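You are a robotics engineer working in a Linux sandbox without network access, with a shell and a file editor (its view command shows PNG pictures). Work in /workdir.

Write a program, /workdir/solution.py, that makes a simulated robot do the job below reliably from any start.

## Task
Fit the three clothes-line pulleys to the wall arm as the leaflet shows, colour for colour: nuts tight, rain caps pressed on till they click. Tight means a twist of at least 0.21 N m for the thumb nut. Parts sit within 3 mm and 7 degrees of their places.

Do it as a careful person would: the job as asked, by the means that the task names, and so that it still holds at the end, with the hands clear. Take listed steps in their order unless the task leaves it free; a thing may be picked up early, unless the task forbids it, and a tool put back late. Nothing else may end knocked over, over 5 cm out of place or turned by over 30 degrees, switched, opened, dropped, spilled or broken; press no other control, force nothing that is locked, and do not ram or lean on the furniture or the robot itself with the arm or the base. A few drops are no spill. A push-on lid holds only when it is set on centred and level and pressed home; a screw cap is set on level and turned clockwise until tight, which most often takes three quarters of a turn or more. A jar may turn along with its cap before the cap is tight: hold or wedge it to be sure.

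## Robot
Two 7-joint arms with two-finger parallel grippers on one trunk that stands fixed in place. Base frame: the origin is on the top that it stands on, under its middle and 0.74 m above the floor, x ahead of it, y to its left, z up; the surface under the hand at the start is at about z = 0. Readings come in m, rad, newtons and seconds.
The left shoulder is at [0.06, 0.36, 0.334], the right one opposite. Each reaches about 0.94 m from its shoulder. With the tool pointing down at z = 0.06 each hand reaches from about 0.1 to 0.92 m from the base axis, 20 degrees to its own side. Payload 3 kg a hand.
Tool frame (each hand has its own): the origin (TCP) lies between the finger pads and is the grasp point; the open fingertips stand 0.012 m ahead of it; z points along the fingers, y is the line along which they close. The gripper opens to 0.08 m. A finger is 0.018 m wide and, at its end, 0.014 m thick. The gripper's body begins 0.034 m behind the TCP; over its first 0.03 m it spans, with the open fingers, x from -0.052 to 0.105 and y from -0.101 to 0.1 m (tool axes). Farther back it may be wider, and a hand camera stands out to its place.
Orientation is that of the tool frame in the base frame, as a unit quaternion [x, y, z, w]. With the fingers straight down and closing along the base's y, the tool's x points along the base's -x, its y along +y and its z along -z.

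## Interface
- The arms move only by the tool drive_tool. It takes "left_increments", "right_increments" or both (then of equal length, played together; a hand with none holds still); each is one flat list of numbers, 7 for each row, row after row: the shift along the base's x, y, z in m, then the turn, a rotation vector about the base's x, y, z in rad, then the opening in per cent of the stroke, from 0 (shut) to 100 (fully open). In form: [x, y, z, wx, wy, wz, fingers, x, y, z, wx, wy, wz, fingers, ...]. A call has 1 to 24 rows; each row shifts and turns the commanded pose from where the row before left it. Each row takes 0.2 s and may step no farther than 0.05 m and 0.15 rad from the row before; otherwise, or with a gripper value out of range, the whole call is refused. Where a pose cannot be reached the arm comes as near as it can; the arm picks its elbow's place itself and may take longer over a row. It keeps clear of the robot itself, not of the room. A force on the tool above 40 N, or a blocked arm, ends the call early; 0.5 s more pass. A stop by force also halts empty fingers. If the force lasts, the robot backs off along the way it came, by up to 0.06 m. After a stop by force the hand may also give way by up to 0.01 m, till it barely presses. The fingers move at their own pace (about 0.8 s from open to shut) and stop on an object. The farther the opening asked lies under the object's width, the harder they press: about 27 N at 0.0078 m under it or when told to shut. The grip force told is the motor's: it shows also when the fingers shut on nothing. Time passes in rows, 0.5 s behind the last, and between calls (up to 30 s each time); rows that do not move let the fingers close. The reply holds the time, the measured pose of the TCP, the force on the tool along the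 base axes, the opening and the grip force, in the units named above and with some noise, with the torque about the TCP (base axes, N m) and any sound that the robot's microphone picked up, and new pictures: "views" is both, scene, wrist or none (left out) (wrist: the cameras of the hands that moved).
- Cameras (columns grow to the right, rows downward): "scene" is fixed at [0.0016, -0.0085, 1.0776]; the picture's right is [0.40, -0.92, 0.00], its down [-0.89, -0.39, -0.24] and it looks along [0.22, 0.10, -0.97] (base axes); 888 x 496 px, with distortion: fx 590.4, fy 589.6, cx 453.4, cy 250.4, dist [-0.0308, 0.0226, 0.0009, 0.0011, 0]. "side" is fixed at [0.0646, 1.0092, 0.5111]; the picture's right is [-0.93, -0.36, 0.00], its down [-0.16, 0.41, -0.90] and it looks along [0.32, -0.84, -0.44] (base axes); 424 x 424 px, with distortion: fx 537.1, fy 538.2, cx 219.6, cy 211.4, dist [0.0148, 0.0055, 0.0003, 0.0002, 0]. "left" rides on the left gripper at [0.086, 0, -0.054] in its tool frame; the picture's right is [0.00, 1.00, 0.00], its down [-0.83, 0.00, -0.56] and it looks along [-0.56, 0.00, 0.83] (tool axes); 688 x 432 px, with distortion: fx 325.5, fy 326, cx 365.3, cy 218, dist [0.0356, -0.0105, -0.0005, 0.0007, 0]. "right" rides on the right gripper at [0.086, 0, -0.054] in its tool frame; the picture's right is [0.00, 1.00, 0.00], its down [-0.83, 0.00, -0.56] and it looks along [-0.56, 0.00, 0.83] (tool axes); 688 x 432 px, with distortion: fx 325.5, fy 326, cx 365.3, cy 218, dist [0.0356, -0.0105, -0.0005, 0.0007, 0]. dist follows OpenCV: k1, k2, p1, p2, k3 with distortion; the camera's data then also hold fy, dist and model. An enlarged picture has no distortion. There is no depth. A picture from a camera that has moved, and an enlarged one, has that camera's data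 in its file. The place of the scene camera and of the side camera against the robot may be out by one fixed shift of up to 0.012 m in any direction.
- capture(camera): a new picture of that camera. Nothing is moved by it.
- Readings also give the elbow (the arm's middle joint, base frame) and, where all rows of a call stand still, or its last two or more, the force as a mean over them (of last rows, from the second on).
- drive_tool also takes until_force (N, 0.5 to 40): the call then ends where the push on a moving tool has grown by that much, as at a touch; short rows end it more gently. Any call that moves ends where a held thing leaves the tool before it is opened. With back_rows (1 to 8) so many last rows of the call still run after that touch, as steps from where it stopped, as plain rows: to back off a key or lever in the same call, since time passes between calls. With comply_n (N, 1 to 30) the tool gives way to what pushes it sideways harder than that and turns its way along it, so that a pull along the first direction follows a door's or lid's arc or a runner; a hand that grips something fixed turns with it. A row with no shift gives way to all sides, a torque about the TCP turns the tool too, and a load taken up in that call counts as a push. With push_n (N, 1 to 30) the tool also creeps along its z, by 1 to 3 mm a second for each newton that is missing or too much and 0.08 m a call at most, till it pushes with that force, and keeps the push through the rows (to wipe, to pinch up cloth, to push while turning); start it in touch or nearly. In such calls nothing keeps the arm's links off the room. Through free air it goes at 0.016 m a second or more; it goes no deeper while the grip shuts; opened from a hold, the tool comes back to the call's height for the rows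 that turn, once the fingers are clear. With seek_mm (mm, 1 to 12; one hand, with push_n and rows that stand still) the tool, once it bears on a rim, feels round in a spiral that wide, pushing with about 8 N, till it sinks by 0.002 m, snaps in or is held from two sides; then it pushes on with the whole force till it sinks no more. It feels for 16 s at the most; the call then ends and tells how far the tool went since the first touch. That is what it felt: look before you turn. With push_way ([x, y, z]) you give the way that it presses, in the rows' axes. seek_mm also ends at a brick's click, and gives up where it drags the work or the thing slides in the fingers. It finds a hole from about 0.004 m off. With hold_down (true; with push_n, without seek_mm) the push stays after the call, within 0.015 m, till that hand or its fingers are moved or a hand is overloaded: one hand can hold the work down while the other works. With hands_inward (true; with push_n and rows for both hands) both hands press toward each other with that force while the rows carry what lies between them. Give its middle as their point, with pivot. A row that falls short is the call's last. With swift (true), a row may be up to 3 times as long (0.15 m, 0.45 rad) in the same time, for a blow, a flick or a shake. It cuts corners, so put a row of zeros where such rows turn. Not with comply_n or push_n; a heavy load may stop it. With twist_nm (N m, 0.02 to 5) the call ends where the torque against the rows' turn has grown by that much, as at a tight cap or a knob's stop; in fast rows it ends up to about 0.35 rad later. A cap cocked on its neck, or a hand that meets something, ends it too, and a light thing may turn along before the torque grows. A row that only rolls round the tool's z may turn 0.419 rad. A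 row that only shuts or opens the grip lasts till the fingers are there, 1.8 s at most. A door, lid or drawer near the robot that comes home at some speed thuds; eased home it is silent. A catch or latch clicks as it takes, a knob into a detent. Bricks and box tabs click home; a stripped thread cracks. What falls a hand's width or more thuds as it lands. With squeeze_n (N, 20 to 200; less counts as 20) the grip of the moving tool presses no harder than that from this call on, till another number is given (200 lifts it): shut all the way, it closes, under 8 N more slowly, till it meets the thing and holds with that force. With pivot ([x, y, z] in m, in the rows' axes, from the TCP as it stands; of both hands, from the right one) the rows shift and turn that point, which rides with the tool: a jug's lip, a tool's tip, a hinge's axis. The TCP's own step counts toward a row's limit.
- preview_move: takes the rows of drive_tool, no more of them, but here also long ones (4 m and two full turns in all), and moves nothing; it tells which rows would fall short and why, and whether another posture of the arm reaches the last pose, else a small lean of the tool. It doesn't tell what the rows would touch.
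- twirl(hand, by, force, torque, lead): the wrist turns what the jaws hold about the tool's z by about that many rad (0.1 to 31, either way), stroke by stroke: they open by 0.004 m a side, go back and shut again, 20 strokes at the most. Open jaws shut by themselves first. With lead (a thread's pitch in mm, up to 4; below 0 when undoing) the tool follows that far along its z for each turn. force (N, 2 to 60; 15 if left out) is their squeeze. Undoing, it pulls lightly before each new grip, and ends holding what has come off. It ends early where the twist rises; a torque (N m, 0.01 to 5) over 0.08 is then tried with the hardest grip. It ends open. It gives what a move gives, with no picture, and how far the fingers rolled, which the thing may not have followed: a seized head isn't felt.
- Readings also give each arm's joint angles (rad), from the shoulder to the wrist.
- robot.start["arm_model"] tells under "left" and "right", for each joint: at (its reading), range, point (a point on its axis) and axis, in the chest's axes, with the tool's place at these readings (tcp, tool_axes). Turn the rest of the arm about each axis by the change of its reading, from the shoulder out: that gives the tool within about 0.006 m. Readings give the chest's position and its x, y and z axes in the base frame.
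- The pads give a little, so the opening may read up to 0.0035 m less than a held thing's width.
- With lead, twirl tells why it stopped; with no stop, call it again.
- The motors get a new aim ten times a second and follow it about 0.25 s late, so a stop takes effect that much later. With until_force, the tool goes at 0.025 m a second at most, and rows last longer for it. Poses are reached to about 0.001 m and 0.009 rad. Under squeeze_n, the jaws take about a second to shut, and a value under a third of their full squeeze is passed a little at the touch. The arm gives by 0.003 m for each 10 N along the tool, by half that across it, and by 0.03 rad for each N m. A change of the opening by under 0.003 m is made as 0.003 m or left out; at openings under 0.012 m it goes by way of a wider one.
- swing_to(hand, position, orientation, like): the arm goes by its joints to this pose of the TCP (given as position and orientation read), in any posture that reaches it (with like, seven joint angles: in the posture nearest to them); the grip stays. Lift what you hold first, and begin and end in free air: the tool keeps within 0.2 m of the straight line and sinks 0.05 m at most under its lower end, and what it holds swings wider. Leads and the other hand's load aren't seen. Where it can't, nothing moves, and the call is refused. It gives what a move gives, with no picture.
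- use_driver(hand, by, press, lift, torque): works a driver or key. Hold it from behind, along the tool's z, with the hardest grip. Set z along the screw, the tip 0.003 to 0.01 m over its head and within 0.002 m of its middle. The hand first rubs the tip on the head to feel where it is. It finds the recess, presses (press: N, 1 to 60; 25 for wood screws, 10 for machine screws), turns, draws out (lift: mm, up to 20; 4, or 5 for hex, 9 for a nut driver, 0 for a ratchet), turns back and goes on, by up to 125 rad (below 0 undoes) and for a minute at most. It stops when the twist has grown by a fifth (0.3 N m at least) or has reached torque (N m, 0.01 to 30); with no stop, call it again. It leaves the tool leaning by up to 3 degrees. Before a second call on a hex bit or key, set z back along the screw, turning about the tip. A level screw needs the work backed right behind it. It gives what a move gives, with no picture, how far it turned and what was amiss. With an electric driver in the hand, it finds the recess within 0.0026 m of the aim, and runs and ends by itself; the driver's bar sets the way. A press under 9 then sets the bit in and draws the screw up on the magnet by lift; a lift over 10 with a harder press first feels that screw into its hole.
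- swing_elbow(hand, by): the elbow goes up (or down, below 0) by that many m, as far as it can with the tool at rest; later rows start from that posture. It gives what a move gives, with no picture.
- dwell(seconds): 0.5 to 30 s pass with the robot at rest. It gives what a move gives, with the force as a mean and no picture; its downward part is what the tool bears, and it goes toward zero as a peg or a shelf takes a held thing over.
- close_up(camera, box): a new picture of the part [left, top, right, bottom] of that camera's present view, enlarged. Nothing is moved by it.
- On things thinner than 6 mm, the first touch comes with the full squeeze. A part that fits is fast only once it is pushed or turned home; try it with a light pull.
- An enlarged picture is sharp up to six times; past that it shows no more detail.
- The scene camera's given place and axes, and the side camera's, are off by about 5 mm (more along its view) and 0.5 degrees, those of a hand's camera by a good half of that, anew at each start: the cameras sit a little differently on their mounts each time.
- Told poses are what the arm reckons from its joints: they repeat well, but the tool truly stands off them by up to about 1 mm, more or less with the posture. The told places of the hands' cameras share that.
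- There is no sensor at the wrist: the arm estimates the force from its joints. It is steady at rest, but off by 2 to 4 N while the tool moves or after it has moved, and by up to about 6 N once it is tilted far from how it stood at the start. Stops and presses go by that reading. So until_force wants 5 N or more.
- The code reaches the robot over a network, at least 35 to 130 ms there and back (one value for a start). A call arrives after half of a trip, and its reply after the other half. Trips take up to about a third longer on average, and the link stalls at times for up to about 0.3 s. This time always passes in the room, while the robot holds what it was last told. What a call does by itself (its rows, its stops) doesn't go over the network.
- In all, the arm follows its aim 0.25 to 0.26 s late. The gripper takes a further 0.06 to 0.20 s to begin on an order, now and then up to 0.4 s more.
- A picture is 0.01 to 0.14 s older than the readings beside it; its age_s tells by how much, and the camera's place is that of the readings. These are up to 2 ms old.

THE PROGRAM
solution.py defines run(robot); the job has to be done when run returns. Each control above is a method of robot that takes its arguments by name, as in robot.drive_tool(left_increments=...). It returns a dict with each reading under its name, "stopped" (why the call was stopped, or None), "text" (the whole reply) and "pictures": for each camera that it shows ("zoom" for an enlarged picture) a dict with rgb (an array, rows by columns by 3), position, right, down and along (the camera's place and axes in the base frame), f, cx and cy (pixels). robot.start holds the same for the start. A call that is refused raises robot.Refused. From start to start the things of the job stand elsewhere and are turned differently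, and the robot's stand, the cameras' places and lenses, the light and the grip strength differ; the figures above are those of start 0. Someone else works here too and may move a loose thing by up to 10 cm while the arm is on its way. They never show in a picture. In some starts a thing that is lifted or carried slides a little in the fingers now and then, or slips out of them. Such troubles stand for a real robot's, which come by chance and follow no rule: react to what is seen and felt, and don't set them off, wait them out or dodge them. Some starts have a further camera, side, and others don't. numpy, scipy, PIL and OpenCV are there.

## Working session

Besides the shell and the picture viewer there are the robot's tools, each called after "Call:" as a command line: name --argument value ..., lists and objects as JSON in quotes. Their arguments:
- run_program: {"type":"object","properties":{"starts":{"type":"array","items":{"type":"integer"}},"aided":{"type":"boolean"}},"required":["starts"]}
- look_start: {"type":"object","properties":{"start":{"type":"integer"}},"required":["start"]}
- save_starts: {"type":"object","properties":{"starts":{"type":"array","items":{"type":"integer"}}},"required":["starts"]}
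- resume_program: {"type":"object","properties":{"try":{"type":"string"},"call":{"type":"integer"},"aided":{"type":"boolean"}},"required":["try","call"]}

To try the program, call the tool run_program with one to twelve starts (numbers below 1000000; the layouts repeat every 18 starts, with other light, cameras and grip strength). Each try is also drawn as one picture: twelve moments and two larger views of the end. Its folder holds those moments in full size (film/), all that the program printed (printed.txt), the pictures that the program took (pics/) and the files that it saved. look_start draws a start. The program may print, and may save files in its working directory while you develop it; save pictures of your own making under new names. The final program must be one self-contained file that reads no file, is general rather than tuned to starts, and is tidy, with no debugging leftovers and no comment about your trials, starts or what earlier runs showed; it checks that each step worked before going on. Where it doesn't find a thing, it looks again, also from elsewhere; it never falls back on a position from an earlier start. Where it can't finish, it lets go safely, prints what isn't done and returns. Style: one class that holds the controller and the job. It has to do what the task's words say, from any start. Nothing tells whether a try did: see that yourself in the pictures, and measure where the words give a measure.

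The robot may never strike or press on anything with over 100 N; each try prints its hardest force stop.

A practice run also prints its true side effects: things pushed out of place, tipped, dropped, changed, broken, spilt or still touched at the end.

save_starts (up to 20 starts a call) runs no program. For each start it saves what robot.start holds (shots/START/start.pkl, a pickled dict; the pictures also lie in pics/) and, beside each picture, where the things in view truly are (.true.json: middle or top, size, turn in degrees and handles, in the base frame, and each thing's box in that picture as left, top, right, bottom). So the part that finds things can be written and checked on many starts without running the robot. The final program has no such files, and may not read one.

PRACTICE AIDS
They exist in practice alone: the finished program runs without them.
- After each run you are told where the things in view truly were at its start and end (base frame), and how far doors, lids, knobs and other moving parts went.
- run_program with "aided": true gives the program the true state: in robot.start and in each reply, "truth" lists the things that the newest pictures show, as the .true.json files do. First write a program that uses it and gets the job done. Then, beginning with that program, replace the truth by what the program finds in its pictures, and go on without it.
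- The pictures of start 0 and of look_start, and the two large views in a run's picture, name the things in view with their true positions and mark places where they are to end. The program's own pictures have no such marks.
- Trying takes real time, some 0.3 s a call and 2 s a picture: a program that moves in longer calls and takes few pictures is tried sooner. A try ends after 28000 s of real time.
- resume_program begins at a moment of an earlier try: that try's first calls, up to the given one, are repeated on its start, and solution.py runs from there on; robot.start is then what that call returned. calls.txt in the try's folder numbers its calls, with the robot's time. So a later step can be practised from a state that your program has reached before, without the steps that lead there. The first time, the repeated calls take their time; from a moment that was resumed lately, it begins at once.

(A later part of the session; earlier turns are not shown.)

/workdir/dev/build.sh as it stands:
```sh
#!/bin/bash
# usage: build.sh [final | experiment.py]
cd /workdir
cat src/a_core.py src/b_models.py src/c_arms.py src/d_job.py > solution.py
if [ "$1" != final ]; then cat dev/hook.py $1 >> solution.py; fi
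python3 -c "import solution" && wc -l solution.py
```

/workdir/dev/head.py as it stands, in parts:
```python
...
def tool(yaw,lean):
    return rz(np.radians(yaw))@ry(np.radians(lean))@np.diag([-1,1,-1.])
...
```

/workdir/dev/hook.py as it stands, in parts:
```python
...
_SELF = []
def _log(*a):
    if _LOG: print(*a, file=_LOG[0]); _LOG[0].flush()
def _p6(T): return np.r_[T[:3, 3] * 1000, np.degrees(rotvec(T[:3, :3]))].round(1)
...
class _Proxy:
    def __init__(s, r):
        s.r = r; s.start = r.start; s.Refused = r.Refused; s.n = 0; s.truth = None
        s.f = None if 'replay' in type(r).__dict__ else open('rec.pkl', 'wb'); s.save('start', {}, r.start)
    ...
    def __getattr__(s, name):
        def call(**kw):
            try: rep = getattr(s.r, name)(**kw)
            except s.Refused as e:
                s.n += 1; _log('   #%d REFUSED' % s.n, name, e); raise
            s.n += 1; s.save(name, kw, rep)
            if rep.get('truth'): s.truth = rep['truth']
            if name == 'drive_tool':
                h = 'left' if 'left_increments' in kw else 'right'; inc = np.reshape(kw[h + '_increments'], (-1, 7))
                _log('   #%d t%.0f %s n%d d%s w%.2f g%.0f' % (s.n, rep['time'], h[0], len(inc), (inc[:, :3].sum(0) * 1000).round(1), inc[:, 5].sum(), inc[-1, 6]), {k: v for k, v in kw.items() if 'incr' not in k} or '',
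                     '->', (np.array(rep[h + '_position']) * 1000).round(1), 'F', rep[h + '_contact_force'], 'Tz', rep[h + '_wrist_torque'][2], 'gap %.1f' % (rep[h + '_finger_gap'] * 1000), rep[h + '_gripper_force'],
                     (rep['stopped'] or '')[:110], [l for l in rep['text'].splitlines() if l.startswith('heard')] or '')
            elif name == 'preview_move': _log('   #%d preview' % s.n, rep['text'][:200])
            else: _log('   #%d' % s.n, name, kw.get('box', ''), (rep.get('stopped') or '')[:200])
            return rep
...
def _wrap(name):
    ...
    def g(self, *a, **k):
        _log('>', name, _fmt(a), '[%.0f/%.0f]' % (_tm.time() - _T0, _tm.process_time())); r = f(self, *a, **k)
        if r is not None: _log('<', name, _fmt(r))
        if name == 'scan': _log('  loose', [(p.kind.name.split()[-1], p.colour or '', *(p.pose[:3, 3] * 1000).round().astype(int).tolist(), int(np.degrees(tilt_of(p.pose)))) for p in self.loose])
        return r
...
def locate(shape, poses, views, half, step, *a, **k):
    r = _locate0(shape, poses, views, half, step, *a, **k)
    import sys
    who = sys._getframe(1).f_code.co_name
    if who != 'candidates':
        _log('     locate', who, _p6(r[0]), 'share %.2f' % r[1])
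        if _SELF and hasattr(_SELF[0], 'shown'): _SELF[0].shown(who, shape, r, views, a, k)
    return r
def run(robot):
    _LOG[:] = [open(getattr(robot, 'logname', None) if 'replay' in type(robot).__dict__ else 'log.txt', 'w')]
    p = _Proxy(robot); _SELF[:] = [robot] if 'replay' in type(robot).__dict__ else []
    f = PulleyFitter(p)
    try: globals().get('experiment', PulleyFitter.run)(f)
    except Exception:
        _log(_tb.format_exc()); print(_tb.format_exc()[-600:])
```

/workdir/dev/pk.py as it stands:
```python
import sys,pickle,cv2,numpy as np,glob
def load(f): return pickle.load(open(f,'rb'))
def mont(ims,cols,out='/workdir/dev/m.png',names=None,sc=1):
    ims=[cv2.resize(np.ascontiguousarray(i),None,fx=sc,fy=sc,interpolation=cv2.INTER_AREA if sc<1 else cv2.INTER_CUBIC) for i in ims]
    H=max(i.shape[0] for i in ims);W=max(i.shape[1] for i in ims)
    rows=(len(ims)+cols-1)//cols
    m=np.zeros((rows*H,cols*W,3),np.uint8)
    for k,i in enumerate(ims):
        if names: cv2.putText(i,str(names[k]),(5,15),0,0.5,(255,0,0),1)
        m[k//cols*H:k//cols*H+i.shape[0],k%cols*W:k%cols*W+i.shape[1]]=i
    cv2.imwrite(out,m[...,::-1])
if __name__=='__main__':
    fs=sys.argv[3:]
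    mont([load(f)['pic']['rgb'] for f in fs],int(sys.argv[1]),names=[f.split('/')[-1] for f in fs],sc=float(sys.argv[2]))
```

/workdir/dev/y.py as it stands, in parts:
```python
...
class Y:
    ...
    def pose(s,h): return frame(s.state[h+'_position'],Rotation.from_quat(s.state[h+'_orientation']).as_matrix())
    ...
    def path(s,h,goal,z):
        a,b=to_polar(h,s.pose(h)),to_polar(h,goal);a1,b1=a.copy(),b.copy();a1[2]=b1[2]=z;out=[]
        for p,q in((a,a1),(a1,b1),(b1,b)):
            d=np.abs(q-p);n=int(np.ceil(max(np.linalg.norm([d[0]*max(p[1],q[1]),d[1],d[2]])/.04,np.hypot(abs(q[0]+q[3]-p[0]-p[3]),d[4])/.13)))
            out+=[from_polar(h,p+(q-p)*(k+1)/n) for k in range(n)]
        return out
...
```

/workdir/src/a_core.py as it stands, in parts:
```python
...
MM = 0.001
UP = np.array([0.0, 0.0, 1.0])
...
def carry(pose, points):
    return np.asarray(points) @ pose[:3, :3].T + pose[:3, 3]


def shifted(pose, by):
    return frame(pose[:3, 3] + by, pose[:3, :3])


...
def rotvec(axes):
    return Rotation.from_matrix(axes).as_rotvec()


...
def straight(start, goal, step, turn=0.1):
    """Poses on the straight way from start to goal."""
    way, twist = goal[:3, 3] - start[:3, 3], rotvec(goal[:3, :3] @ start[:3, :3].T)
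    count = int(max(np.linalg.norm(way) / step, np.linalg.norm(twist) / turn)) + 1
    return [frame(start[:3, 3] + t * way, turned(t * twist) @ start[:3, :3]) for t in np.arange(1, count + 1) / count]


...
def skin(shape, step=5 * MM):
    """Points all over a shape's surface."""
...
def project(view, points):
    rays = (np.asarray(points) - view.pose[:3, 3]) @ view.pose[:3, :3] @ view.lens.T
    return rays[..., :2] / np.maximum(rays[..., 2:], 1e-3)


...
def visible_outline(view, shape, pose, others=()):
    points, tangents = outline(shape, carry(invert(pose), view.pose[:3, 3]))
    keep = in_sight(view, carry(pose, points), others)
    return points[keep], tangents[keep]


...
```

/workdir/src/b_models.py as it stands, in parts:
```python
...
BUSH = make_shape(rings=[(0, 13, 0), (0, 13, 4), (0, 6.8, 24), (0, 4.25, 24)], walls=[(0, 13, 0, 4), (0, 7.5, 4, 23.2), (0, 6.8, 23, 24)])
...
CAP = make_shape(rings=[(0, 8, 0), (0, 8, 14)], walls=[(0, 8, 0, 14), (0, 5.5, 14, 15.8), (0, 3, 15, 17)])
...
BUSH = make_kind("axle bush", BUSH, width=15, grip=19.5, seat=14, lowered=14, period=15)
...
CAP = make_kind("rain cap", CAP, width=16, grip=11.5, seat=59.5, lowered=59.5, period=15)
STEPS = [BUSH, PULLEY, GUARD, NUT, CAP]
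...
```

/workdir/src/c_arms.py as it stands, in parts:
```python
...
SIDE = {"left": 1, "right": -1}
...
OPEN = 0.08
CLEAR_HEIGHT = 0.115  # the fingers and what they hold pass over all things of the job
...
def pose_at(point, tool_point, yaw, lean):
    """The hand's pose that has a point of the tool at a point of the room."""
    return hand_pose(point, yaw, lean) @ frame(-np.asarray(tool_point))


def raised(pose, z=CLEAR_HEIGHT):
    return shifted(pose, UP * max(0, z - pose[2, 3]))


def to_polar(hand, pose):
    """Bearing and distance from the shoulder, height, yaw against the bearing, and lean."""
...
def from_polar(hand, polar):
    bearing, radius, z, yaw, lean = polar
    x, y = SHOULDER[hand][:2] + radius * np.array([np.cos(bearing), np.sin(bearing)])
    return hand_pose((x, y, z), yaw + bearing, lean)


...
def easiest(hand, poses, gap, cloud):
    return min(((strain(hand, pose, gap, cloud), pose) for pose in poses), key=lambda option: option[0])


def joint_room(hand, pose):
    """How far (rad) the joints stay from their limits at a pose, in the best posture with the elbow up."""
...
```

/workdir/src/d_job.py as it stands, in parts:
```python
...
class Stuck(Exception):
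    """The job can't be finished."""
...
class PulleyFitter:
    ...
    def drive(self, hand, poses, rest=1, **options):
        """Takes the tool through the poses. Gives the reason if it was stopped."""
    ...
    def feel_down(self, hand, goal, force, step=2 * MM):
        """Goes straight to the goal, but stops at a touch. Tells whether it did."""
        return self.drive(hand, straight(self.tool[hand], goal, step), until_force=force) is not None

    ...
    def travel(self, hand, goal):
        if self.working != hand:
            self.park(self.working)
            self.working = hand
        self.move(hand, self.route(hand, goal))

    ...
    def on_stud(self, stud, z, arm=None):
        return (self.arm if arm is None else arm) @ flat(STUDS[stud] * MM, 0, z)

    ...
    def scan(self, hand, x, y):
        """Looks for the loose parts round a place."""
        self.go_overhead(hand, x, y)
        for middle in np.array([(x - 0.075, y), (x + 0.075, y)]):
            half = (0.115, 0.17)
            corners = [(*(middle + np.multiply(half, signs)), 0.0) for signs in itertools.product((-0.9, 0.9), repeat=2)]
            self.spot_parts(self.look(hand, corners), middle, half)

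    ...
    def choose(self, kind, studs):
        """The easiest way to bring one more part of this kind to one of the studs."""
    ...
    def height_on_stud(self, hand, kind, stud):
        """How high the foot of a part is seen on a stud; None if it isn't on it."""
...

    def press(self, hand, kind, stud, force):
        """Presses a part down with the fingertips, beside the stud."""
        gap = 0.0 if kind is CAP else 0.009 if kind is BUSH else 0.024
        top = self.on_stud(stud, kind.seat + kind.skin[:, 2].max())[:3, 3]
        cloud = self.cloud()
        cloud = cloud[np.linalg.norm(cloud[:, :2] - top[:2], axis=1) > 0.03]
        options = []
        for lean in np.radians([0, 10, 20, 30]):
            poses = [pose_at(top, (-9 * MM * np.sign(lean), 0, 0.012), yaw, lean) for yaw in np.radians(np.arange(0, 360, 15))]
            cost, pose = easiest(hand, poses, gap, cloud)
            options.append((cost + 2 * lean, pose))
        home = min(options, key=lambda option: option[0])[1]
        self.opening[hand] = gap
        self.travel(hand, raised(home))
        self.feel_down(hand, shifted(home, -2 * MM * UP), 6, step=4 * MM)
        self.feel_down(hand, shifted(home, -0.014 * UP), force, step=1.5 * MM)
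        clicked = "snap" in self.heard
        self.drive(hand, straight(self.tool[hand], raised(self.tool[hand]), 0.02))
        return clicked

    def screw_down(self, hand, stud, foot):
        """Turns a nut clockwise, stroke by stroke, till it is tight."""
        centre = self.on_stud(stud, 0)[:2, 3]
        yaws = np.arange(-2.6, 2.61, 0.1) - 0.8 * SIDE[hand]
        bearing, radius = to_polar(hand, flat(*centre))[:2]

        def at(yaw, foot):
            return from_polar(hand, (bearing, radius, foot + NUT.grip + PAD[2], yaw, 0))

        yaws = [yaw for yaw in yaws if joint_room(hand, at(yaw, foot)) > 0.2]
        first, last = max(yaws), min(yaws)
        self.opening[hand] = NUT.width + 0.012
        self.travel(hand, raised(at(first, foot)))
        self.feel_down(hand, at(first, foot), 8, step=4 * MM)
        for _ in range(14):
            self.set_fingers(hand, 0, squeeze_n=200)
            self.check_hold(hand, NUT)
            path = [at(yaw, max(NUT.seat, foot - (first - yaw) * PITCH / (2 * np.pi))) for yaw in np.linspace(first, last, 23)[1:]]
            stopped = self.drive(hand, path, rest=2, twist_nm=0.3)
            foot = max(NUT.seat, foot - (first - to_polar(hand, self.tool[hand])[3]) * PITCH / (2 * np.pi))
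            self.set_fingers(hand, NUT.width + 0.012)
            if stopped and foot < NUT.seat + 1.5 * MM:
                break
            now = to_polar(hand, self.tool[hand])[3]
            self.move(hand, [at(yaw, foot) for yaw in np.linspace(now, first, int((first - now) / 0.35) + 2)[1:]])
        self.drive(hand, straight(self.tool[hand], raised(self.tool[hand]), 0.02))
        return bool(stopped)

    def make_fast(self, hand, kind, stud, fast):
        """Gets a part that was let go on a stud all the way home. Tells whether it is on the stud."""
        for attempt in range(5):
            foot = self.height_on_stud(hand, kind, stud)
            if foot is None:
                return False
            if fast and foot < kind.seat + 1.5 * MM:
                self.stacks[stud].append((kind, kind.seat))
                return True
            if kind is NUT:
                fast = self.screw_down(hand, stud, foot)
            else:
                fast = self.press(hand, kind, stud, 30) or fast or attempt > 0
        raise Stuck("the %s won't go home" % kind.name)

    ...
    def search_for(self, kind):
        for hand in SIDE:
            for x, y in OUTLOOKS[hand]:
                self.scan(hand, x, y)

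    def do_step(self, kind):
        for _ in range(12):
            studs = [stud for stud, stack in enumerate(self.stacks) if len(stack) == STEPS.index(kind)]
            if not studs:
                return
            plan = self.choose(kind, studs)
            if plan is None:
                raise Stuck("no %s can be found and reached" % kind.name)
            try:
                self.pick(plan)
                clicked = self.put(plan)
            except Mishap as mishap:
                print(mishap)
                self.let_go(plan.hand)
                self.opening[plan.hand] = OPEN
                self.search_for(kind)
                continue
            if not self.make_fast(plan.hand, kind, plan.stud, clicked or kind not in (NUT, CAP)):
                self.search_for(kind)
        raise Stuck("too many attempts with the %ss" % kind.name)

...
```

```bash
cd /workdir && python3 - <<'E'
import cv2,sys
sys.path.insert(0,'dev')
from pk import mont
import glob
ims=[cv2.imread(glob.glob(f'runs/016_start34/pics/{n:03d}_*.png')[0])[...,::-1] for n in (122,129,48,106)]
mont(ims,2)
E
```

```text
Traceback (most recent call last):
  File "<stdin>", line 5, in <module>
IndexError: list index out of range
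```

View /workdir/dev/m.png

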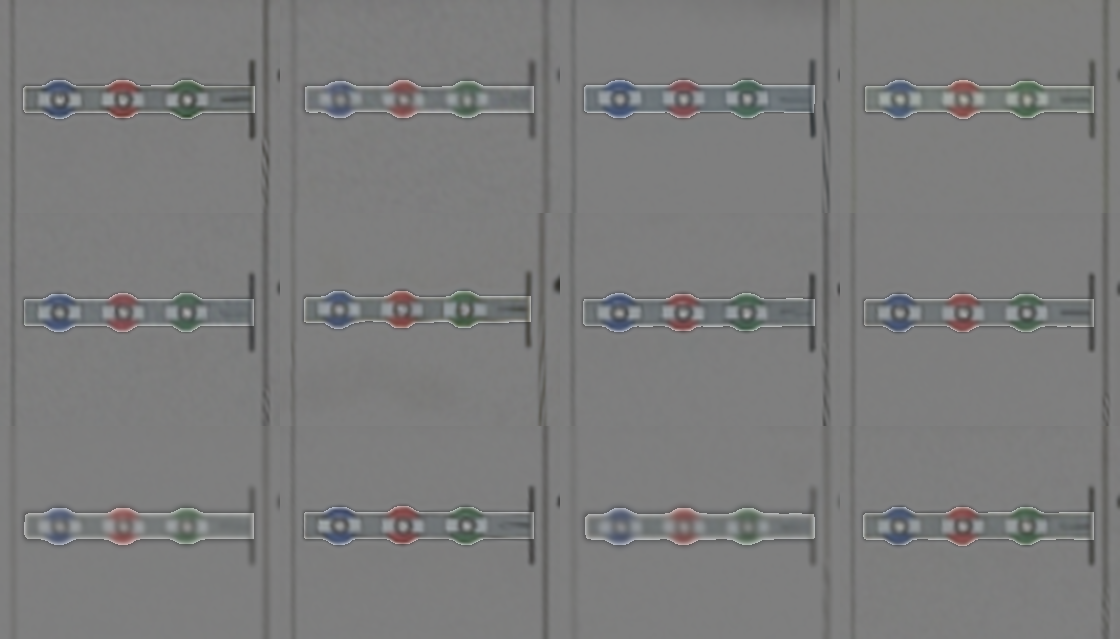

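```bash
cd /workdir && ls runs/016_start34/pics | grep png | tr '\n' ' '; head -12 runs/016_start34/calls.txt | cut -c1-150; grep -n "close_up\|capture" runs/016_start34/log.txt | awk '{print $2}' | tr '\n' ' '
```

```text
000_left.png 000_right.png 000_scene.png 000_side.png 006_left.png 008_left.png 009_zoom.png 012_left.png 013_zoom.png 014_zoom.png 015_zoom.png 018_left.png 020_zoom.png 021_zoom.png 027_right.png 028_zoom.png 029_zoom.png 030_zoom.png 033_right.png 035_zoom.png 036_zoom.png 041_zoom.png 047_zoom.png 048_left.png 058_zoom.png 059_left.png 063_zoom.png 069_zoom.png 070_left.png 079_zoom.png 080_left.png 084_zoom.png 090_zoom.png 091_left.png 101_zoom.png 102_left.png 106_zoom.png 112_zoom.png 113_left.png 120_zoom.png 121_left.png 128_zoom.png 129_left.png 133_zoom.png 138_zoom.png 139_left.png 146_zoom.png 147_left.png 154_zoom.png 155_left.png 158_zoom.png 159_zoom.png 161_zoom.png 162_zoom.png 165_zoom.png 166_zoom.png 169_zoom.png 170_zoom.png 173_zoom.png 174_zoom.png 176_zoom.png 177_zoom.png 182_zoom.png 187_zoom.png 188_left.png 195_zoom.png 196_left.png 203_zoom.png 204_left.png 1 1.2 s drive_tool
2 2.2 s drive_tool
3 4.8 s drive_tool
4 7.0 s drive_tool
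5 7.0 s capture
6 11.4 s drive_tool
7 11.5 s capture
8 12.2 s close_up
9 14.4 s drive_tool
10 14.5 s capture
11 14.6 s close_up
12 14.6 s close_up
#5 #7 #8 #10 #11 #12 #13 #15 #17 #18 #22 #23 #24 #25 #27 #29 #30 #34 #39 #40 #47 #48 #51 #56 #57 #64 #65 #68 #73 #74 #82 #83 #86 #91 #92 #98 #99 #105 #106 #109 #114 #115 #121 #122 #128 #129 #131 #132 #134 #135 #137 #138 #141 #142 #144 #145 #147 #148 #152 #157 #158 #164 #165 #171 #172 
```

```bash
cd /workdir && python3 - <<'E'
p='dev/hook.py';s=open(p).read()
s=s.replace("""    if who != 'candidates':
        _log('     locate', who, _p6(r[0]), 'share %.2f' % r[1])
        if _SELF and hasattr(_SELF[0], 'shown'): _SELF[0].shown(who, shape, r, views, a, k)
    return r
""","""    if who != 'candidates':
        _log('     locate', who, _p6(r[0]), 'share %.2f' % r[1], 'L%d' % _dump(who, shape, poses, views, half, step, a, k, r))
    return r
_NL = [0]; _LF = []
def _dump(who, shape, poses, views, half, step, a, k, r):
    _NL[0] += 1
    if _LF:
        _pk.dump(dict(i=_NL[0], who=who, shape=shape, poses=poses, views=[dict(k=v.k, pose=v.pose, screens=v.screens, meta=v.meta) for v in views], half=half, step=step, a=a, kw=k, r=r, truth=_PX[0].truth, n=_PX[0].n), _LF[0]); _LF[0].flush()
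    return _NL[0]
_PX = []
_make_view0 = make_view
def make_view(picture, *a):
    v = _make_view0(picture, *a); v.k = _PX[0].k if _PX else -1; v.meta = {a: b for a, b in picture.items() if a != 'rgb'}
    return v
_spot0 = PulleyFitter.spot_parts
def _spot(self, view, middle, half):
    _dump('spot_parts', None, middle, [view], half, 0, (), {}, None); return _spot0(self, view, middle, half)
PulleyFitter.spot_parts = _spot
""")
s=s.replace("s.n = 0; s.truth = None","s.n = 0; s.k = 0; s.truth = None")
s=s.replace("            if rep.get('truth')","            s.k += len(rep.get('pictures', {}))\n            if rep.get('truth')")
s=s.replace("_log('   #%d' % s.n, name, kw.get('box', ''),","_log('   #%d' % s.n, name, kw.get('box', ''), 'P%d' % s.k,")
s=s.replace("_SELF[:] = [robot] if 'replay' in type(robot).__dict__ else []","_PX[:] = [p]; _LF[:] = [open('loc.pkl', 'wb')]")
open(p,'w').write(s)
E
cat > dev/rp.py <<'E'
"""tools for recorded runs"""
import sys,pickle,glob,cv2,numpy as np,os
sys.path.insert(0,'/workdir/dev')
from pk import mont
for _f in ('a_core','b_models','c_arms','d_job'): exec(open(f'/workdir/src/{_f}.py').read())
np.set_printoptions(precision=2,suppress=True,linewidth=170)
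def rdir(r): return r if os.path.isdir(r) else sorted(glob.glob(f'/workdir/runs/{r}'))[-1]
def picfiles(r): return [f for f in sorted(glob.glob(rdir(r)+'/pics/*.png'),key=lambda f:int(os.path.basename(f).split('_')[0])) if not os.path.basename(f).startswith('000_')]
def pic(r,k): return np.ascontiguousarray(cv2.imread(picfiles(r)[k-1])[...,::-1])
def stream(f):
    f=open(f,'rb')
    while True:
        try: yield pickle.load(f)
        except Exception: return
def locs(r): return list(stream(rdir(r)+'/loc.pkl'))
def views(r,L):
    o=[]
    for w in L['views']:
        v=make_view(dict(w['meta'],rgb=pic(r,w['k'])));v.pose=w['pose'];v.screens=w['screens'];o.append(v)
    return o
def p6(T): return np.r_[T[:3,3]*1000,np.degrees(rotvec(T[:3,:3]))].round(1)
def bright(im): return np.uint8(255*(im/255)**.7)
def draw(v,shape,pose,im=None,col=(255,0,0),others=()):
    im=bright(v.rgb) if im is None else im
    P,_=visible_outline(v,shape,pose,others)
    if len(P):
      for u in project(v,carry(pose,P)): cv2.circle(im,tuple(int(a) for a in np.round(np.clip(u,-999,9999)*16)),12,col,-1,cv2.LINE_AA,4)
    return im
def others_of(L): return L['a'][1] if len(L['a'])>1 else L['kw'].get('others',())
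if __name__=='__main__':
    r=sys.argv[1];ims=[];names=[];A=None
    for a in sys.argv[2:]:
        if a[0]=='P': ims.append(bright(pic(r,int(a[1:]))));names.append(a)
        elif a[0]=='L':
            A=A or {L['i']:L for L in locs(r)};L=A[int(a[1:])]
            for v in views(r,L): ims.append(draw(v,L['shape'],L['r'][0],others=others_of(L)));names.append('%s %s %.2f'%(a,L['who'],L['r'][1]))
        else: r=a;A=None
    mont(ims,2,names=names,sc=1 if len(ims)<7 else .75)
E
python3 dev/rp.py 016_start34 P43 P45 P21 P39
```

```text
(no output)
```

View /workdir/dev/m.png

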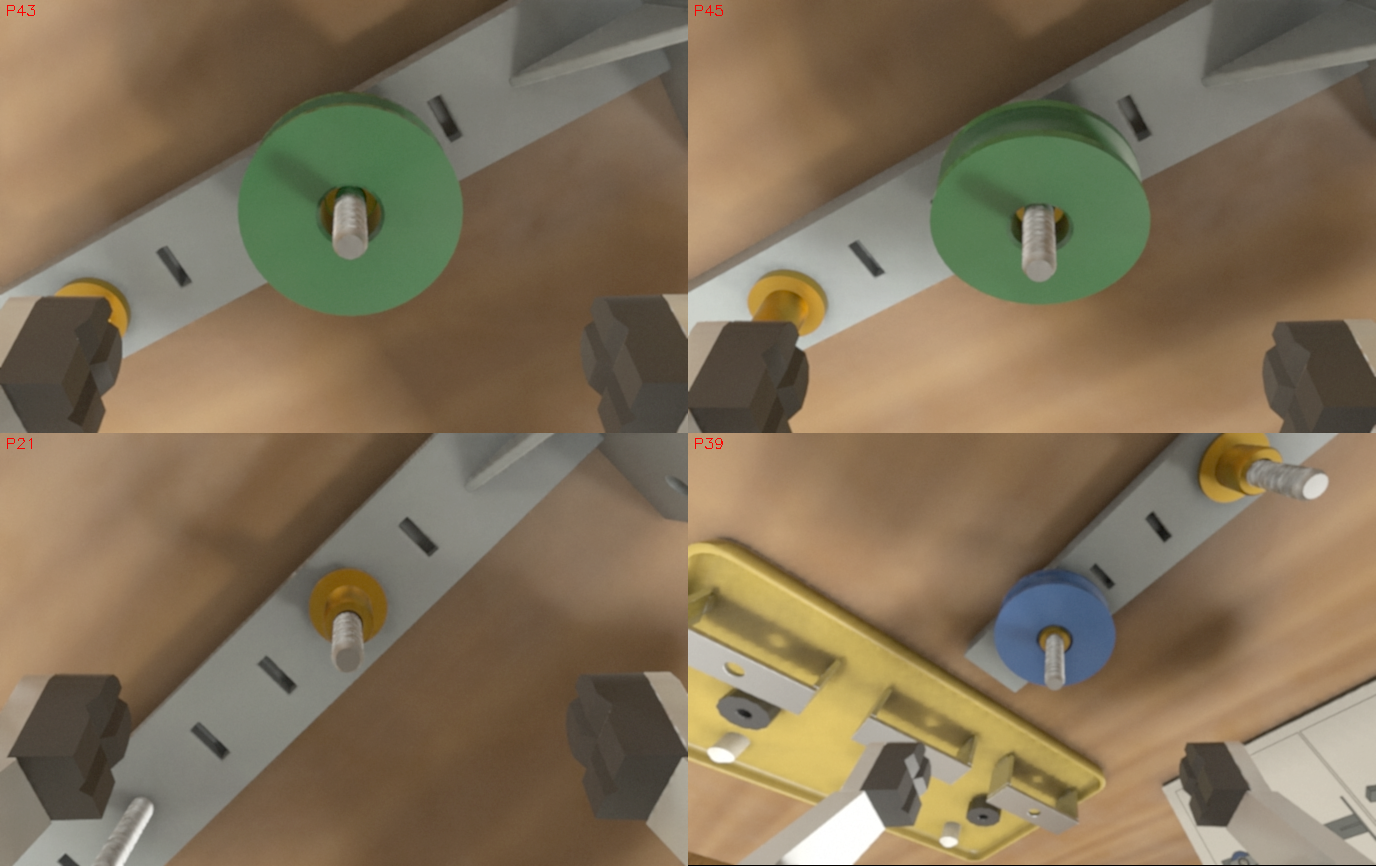

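View /workdir/runs/016_start34/film.png

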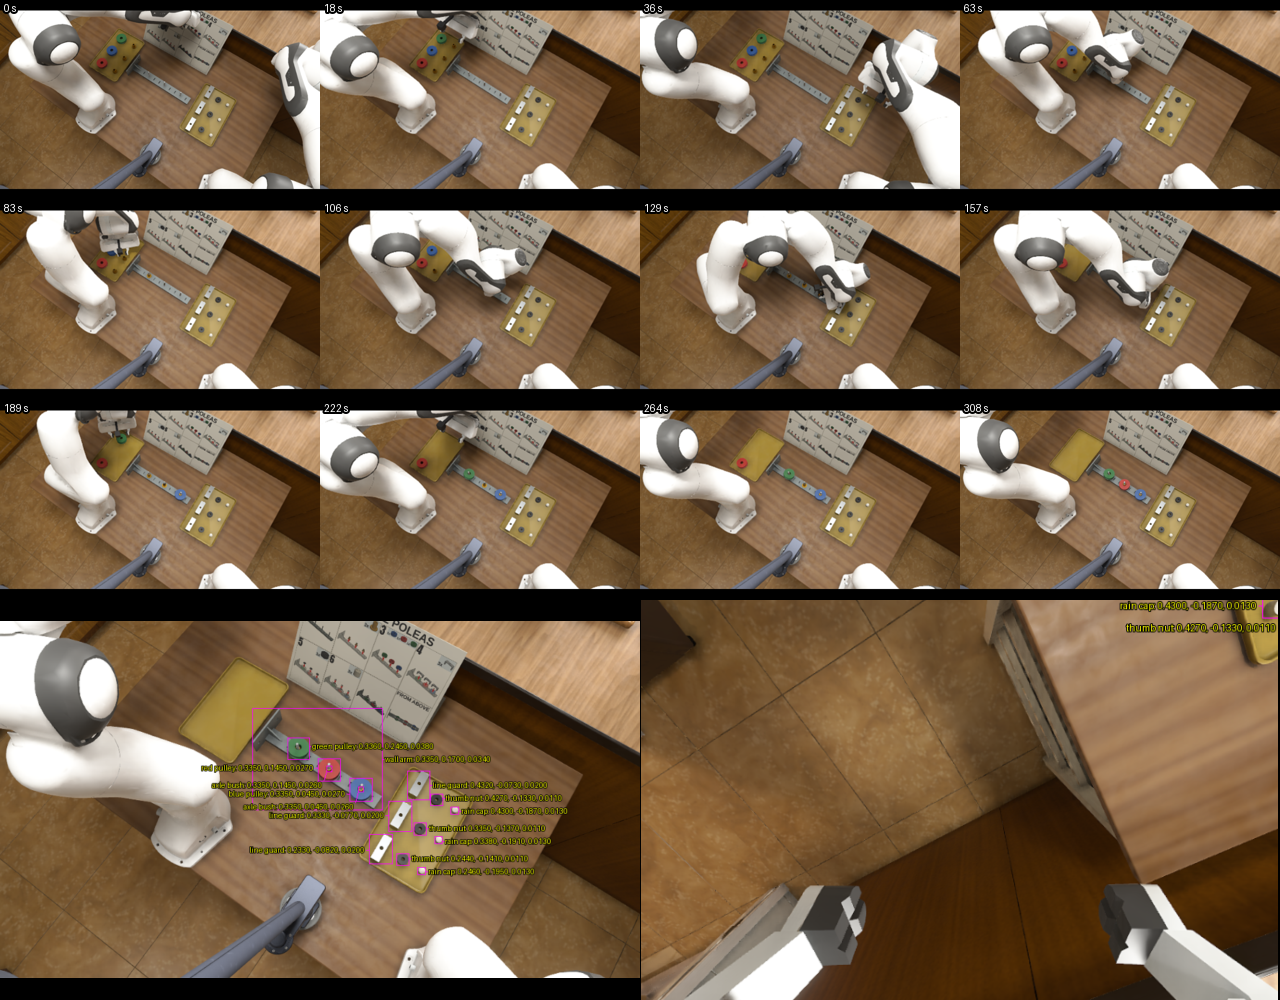

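```bash
cd /workdir && python3 - <<'E'
p='src/d_job.py';s=open(p).read()
a=s.index("    def press(self");b=s.index("    def screw_down")
s=s[:a]+'''    def upright_hand(self, stud):
        """The hand for work that wants the fingers straight down over a stud."""
        def room(hand):
            bearing, radius = to_polar(hand, self.on_stud(stud, 0))[:2]
            return joint_room(hand, from_polar(hand, (bearing, radius, CLEAR_HEIGHT, -0.8 * SIDE[hand], 0)))
        return self.working if room(self.working) > 0.15 else max(SIDE, key=room)

    def press(self, kind, stud, force):
        """Presses a part down with the flat fingertips, beside the stud."""
        hand = self.upright_hand(stud)
        gap = 0.0 if kind is CAP else 0.009 if kind is BUSH else 0.024
        top = self.on_stud(stud, kind.seat + kind.skin[:, 2].max())[:3, 3]
        cloud = self.cloud()
        cloud = cloud[np.linalg.norm(cloud[:, :2] - top[:2], axis=1) > 0.03]
        home = easiest(hand, [pose_at(top, (0, 0, 0.012), yaw, 0) for yaw in np.radians(np.arange(0, 360, 15))], gap, cloud)[1]
        self.opening[hand] = gap
        self.travel(hand, raised(home))
        self.feel_down(hand, shifted(home, -2 * MM * UP), 6, step=4 * MM)
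        self.feel_down(hand, shifted(home, -0.014 * UP), force, step=1.5 * MM)
        clicked = "snap" in self.heard
        self.drive(hand, straight(self.tool[hand], raised(self.tool[hand]), 0.02))
        return clicked

'''+s[b:]
s=s.replace('''    def screw_down(self, hand, stud, foot):
        """Turns a nut clockwise, stroke by stroke, till it is tight."""
''','''    def screw_down(self, stud, foot):
        """Turns a nut clockwise, stroke by stroke, till it is tight."""
        hand = self.upright_hand(stud)
''')
s=s.replace("def make_fast(self, hand, kind, stud, fast):","def make_fast(self, kind, stud, fast):")
s=s.replace("foot = self.height_on_stud(hand, kind, stud)","foot = self.height_on_stud(self.working, kind, stud)")
s=s.replace("self.screw_down(hand, stud, foot)","self.screw_down(stud, foot)").replace("self.press(hand, kind, stud, 30)","self.press(kind, stud, 30)")
s=s.replace("self.make_fast(plan.hand, kind,","self.make_fast(kind,")
s=s.replace('''            if plan is None:
                raise Stuck("no %s can be found and reached" % kind.name)
''','''            if plan is None:
                self.search_for(kind)
                plan = self.choose(kind, studs)
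            if plan is None:
                raise Stuck("no %s can be found and reached" % kind.name)
''')
s=s.replace('''                self.opening[plan.hand] = OPEN
                self.search_for(kind)
                continue''','''                self.opening[plan.hand] = OPEN
                self.scan(plan.hand, *plan.part.pose[:2, 3])
                continue''')
open(p,'w').write(s)
p='dev/hook.py';s=open(p).read()
s=s.replace("""        _log('>', name,""","""        if name in ('choose', 'make_fast') and _LF: _pk.dump(dict({a: b for a, b in self.__dict__.items() if a not in ('robot', 'readings', 'loose', 'stacks')}, readings={a: b for a, b in self.readings.items() if a != 'pictures'}, loose=[dict(p.__dict__, kind=STEPS.index(p.kind)) for p in self.loose], stacks=[[(STEPS.index(k), z) for k, z in s] for s in self.stacks], lens={h: (v.rgb.shape, v.lens) for h, v in self.lens.items()}), open('state_%d.pkl' % _PX[0].n, 'wb'))
        _log('>', name,""")
s=s.replace("""    f = PulleyFitter(p)
    try: globals().get('experiment', PulleyFitter.run)(f)""","""    try:
        if 'STATE' in globals():
            f = PulleyFitter.__new__(PulleyFitter); d = _pk.load(open(STATE, 'rb')); f.__dict__.update(d); f.robot = p
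            f.loose = [Bag(**dict(q, kind=STEPS[q['kind']])) for q in d['loose']]; f.stacks = [[(STEPS[k], z) for k, z in s] for s in d['stacks']]
            f.lens = {h: Bag(rgb=np.zeros(v[0], np.uint8), lens=v[1]) for h, v in d['lens'].items()}; f.survey = lambda: None
        else: f = PulleyFitter(p)
        globals().get('experiment', PulleyFitter.run)(f)""")
open(p,'w').write(s)
E
dev/build.sh
```

```text
1207 solution.py
```

Call:
run_program --starts '[3,34]' --aided true

```text
start 3: the program ran to its end; ended at 528 s after 279 calls; force stops 0; side effects: none; picture: runs/017_start3/film.png
truly, at the start (base frame, m): wall arm middle [0.335, 0.17, 0.034], turned -90.0 degrees; axle bush middle [0.253, 0.428, 0.016], turned -90.0 degrees; green pulley middle [0.437, 0.515, 0.013], turned -90.0 degrees; line guard middle [0.236, -0.119, 0.02], turned 2.0 degrees; axle bush middle [0.345, 0.428, 0.016], turned -90.0 degrees; red pulley middle [0.253, 0.515, 0.013], turned -90.0 degrees; line guard middle [0.336, -0.115, 0.02], turned 2.0 degrees; axle bush middle [0.437, 0.428, 0.016], turned -90.0 degrees; blue pulley middle [0.345, 0.515, 0.013], turned -90.0 degrees; line guard middle [0.435, -0.111, 0.02], turned 2.0 degrees; thumb nut middle [0.246, -0.179, 0.011], turned -88.0 degrees; rain cap middle [0.248, -0.233, 0.013], turned -88.0 degrees; thumb nut middle [0.338, -0.175, 0.011], turned -88.0 degrees; rain cap middle [0.34, -0.229, 0.013], turned -88.0 degrees; thumb nut middle [0.43, -0.171, 0.011], turned -88.0 degrees; rain cap middle [0.432, -0.225, 0.013], turned -88.0 degrees
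truly, at the end (base frame, m): wall arm middle [0.335, 0.169, 0.034], turned -90.0 degrees; axle bush middle [0.335, 0.045, 0.026], turned 165.0 degrees; green pulley middle [0.335, 0.245, 0.027], turned -150.0 degrees; line guard middle [0.334, 0.045, 0.025], turned -90.0 degrees; axle bush middle [0.334, 0.145, 0.026], turned 165.0 degrees; red pulley middle [0.335, 0.144, 0.027], turned -165.0 degrees; line guard middle [0.335, 0.145, 0.025], turned -90.0 degrees; axle bush middle [0.335, 0.244, 0.026], turned -134.0 degrees; blue pulley middle [0.335, 0.045, 0.027], turned -180.0 degrees; line guard middle [0.334, 0.245, 0.025], turned -90.0 degrees; thumb nut middle [0.246, -0.179, 0.011], turned -88.0 degrees; rain cap middle [0.248, -0.233, 0.013], turned -88.0 degrees; thumb nut middle [0.338, -0.175, 0.011], turned -88.0 degrees; rain cap middle [0.34, -0.229, 0.013], turned -88.0 degrees; thumb nut middle [0.335, 0.244, 0.049], turned -19.0 degrees; rain cap middle [0.432, -0.225, 0.013], turned -88.0 degrees
Not finished: row 1 steps farther than a row can; nothing moved

start 34: the program ran to its end; ended at 301 s after 174 calls; force stops 0; side effects: none; picture: runs/017_start34/film.png
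truly, at the start (base frame, m): wall arm middle [0.335, 0.17, 0.034], turned -90.0 degrees; axle bush middle [0.253, 0.42, 0.016], turned -88.0 degrees; green pulley middle [0.435, 0.512, 0.013], turned -88.0 degrees; line guard middle [0.233, -0.082, 0.02], turned 3.0 degrees; axle bush middle [0.345, 0.423, 0.016], turned -88.0 degrees; red pulley middle [0.251, 0.507, 0.013], turned -88.0 degrees; line guard middle [0.333, -0.077, 0.02], turned 3.0 degrees; axle bush middle [0.437, 0.425, 0.016], turned -88.0 degrees; blue pulley middle [0.343, 0.51, 0.013], turned -88.0 degrees; line guard middle [0.432, -0.073, 0.02], turned 3.0 degrees; thumb nut middle [0.244, -0.141, 0.011], turned -87.0 degrees; rain cap middle [0.246, -0.195, 0.013], turned -87.0 degrees; thumb nut middle [0.335, -0.137, 0.011], turned -87.0 degrees; rain cap middle [0.338, -0.191, 0.013], turned -87.0 degrees; thumb nut middle [0.427, -0.133, 0.011], turned -87.0 degrees; rain cap middle [0.43, -0.187, 0.013], turned -87.0 degrees
truly, at the end (base frame, m): wall arm middle [0.335, 0.17, 0.034], turned -90.0 degrees; axle bush middle [0.335, 0.046, 0.026], turned -179.0 degrees; green pulley middle [0.334, 0.245, 0.027], turned -164.0 degrees; line guard middle [0.233, -0.082, 0.02], turned 3.0 degrees; axle bush middle [0.335, 0.146, 0.026], turned 166.0 degrees; red pulley middle [0.336, 0.145, 0.035], turned -134.0 degrees; line guard middle [0.333, -0.077, 0.02], turned 3.0 degrees; axle bush middle [0.335, 0.245, 0.026], turned -133.0 degrees; blue pulley middle [0.335, 0.045, 0.027], turned 167.0 degrees; line guard middle [0.432, -0.073, 0.02], turned 3.0 degrees; thumb nut middle [0.244, -0.141, 0.011], turned -87.0 degrees; rain cap middle [0.246, -0.195, 0.013], turned -87.0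 degrees; thumb nut middle [0.335, -0.137, 0.011], turned -87.0 degrees; rain cap middle [0.338, -0.191, 0.013], turned -87.0 degrees; thumb nut middle [0.427, -0.133, 0.011], turned -87.0 degrees; rain cap middle [0.43, -0.187, 0.013], turned -87.0 degrees
Not finished: the pulley won't go home
```

```bash
cd /workdir; cut -c1-200 runs/017_start34/log.txt | awk '/> make_fast \(pulley, 1/,0' | grep -v "close_up\|capture" | cut -c1-170 | head -50
```

```text
> make_fast (pulley, 1, True) [365/42]
> height_on_stud (left, pulley, 1) [365/42]
   #137 t240 l n2 d[0. 0. 0.] w0.00 g100  -> [337.  145.6 115.3] F [-1.7, -1.1, -1.3] Tz -0.08 gap 79.6 0.0  
     locate measure_arm [334.  144.8  -0.7   0.   -0.  -90. ] share 0.61 L51
     locate height_on_stud [334.8 145.4  33.4   0.2   0.1 -90. ] share 0.94 L52
< height_on_stud 0.0340
> press (pulley, 1, 30) [368/42]
   #140 t243 l n9 d[-2.2 -0.3 -0.3] w-0.52 g30  -> [334.2 145.2 115.8] F [-2.4, -2.8, -1.7] Tz 0.03 gap 23.8 0.0  
   #141 t246 l n19 d[ -0.2  -0.4 -69.8] w0.00 g30 {'until_force': 6} -> [334.5 145.4  63.5] F [-0.7, -1.6, -0.7] Tz 0.21 gap 23.8 0.0 stopped in row 15 (left hand): the f
   #142 t249 l n21 d[ -0.5  -0.6 -29.5] w0.00 g30 {'until_force': 30} -> [335.  144.8  61.7] F [-0.8, -1.5, -0.1] Tz 0.07 gap 23.8 0.1 stopped in row 8 (left hand): the f
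   #143 t250 l n4 d[ 0.   0.  53.3] w0.00 g30  -> [333.9 144.8 115.6] F [1.1, -1.3, -1.2] Tz -0.06 gap 23.8 0.0  
< press False
> height_on_stud (left, pulley, 1) [384/42]
   #144 t252 l n2 d[0. 0. 0.] w0.00 g100  -> [334.  144.9 115.5] F [0.8, -1.3, -0.9] Tz -0.05 gap 79.6 0.0  
     locate measure_arm [334.3 144.8  -1.1   0.   -0.  -90. ] share 0.57 L53
     locate height_on_stud [334.9 145.2  30.3   0.2  -0.  -90. ] share 0.86 L54
< height_on_stud 0.0313
> press (pulley, 1, 30) [387/43]
   #147 t254 l n2 d[ 1.1  0.2 -0.3] w0.00 g30  -> [335.2 145.8 115.4] F [0.7, -1.7, -1.3] Tz 0.03 gap 23.6 0.0  
   #148 t258 l n19 d[ -0.9  -1.  -69.4] w-0.00 g30 {'until_force': 6} -> [335.2 144.   61.6] F [-2.0, -3.4, -0.4] Tz 0.11 gap 23.6 0.0 stopped in row 16 (left hand): the 
   #149 t260 l n20 d[ -0.9   0.8 -27.6] w-0.00 g30 {'until_force': 30} -> [336.  144.2  60.5] F [-0.3, -3.1, 0.4] Tz -0.02 gap 23.6 0.2 stopped in row 7 (left hand): the 
   #150 t261 l n4 d[ 0.   0.  54.5] w0.00 g30  -> [334.9 144.  115.9] F [0.6, -0.7, -2.9] Tz -0.16 gap 23.6 0.1  
< press False
> height_on_stud (left, pulley, 1) [402/43]
   #151 t262 l n2 d[0. 0. 0.] w0.00 g100  -> [334.9 144.  115.8] F [0.6, -0.6, -3.0] Tz -0.17 gap 79.6 0.0  
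     locate measure_arm [334.4 144.9  -1.2   0.    0.  -90. ] share 0.60 L55
     locate height_on_stud [335.  145.1  28.9  -0.3   0.4 -90. ] share 0.86 L56
< height_on_stud 0.0301
> press (pulley, 1, 30) [404/43]
   #154 t265 l n2 d[ 0.3  1.  -0.4] w-0.00 g30  -> [336.2 144.8 115.2] F [-0.5, -0.1, -1.2] Tz 0.03 gap 24.5 0.0  
   #155 t268 l n19 d[ -1.8   0.1 -69.2] w0.00 g30 {'until_force': 6} -> [334.9 144.8  60.2] F [-1.1, -2.5, 0.3] Tz 0.2 gap 24.5 0.0 stopped in row 16 (left hand): the for
   #156 t271 l n19 d[ -0.5   0.1 -26.2] w0.00 g30 {'until_force': 30} -> [334.6 144.9  57.8] F [-1.9, -2.8, 0.1] Tz 0.08 gap 24.5 0.1 stopped in row 8 (left hand): the fo
   #157 t272 l n4 d[ 0.   0.  57.2] w0.00 g30  -> [334.6 145.6 115.2] F [-0.1, -3.3, -2.2] Tz -0.17 gap 24.5 0.1  
< press False
> height_on_stud (left, pulley, 1) [421/43]
   #158 t274 l n2 d[0. 0. 0.] w0.00 g100  -> [334.7 145.6 115.1] F [0.0, -3.2, -2.3] Tz -0.17 gap 79.6 0.0  
     locate measure_arm [334.4 144.7  -0.8   0.   -0.  -90. ] share 0.60 L57
     locate height_on_stud [334.8 145.   26.7   0.    0.  -90. ] share 0.90 L58
< height_on_stud 0.0275
> press (pulley, 1, 30) [424/44]
   #161 t276 l n2 d[ 0.5 -0.6 -0.2] w-0.00 g30  -> [335.3 145.  115.1] F [-1.1, -2.3, -1.5] Tz -0.04 gap 23.8 0.1  
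   #162 t280 l n19 d[ -0.9  -0.3 -69.1] w0.00 g30 {'until_force': 6} -> [334.8 144.4  57.8] F [-1.0, -3.9, -1.1] Tz 0.09 gap 23.8 0.0 stopped in row 17 (left hand): the f
   #163 t282 l n17 d[ -0.4   0.3 -23.8] w0.00 g30 {'until_force': 30} -> [335.1 143.9  57.1] F [-0.2, -3.7, -1.7] Tz 0.08 gap 23.8 0.0 stopped in row 7 (left hand): the f
   #164 t283 l n4 d[ 0.   0.  57.9] w0.00 g30  -> [334.7 144.9 115.3] F [0.0, -2.0, -2.3] Tz -0.1 gap 23.8 0.1  
< press False
> height_on_stud (left, pulley, 1) [439/44]
   #165 t285 l n2 d[0. 0. 0.] w0.00 g100  -> [334.8 144.9 115.2] F [0.4, -1.9, -2.5] Tz -0.1 gap 80.0 0.0  
     locate measure_arm [334.4 144.8  -1.    0.    0.  -90. ] share 0.58 L59
     locate height_on_stud [334.7 144.9  25.8   0.1   0.3 -90. ] share 0.89 L60
< height_on_stud 0.0268
```

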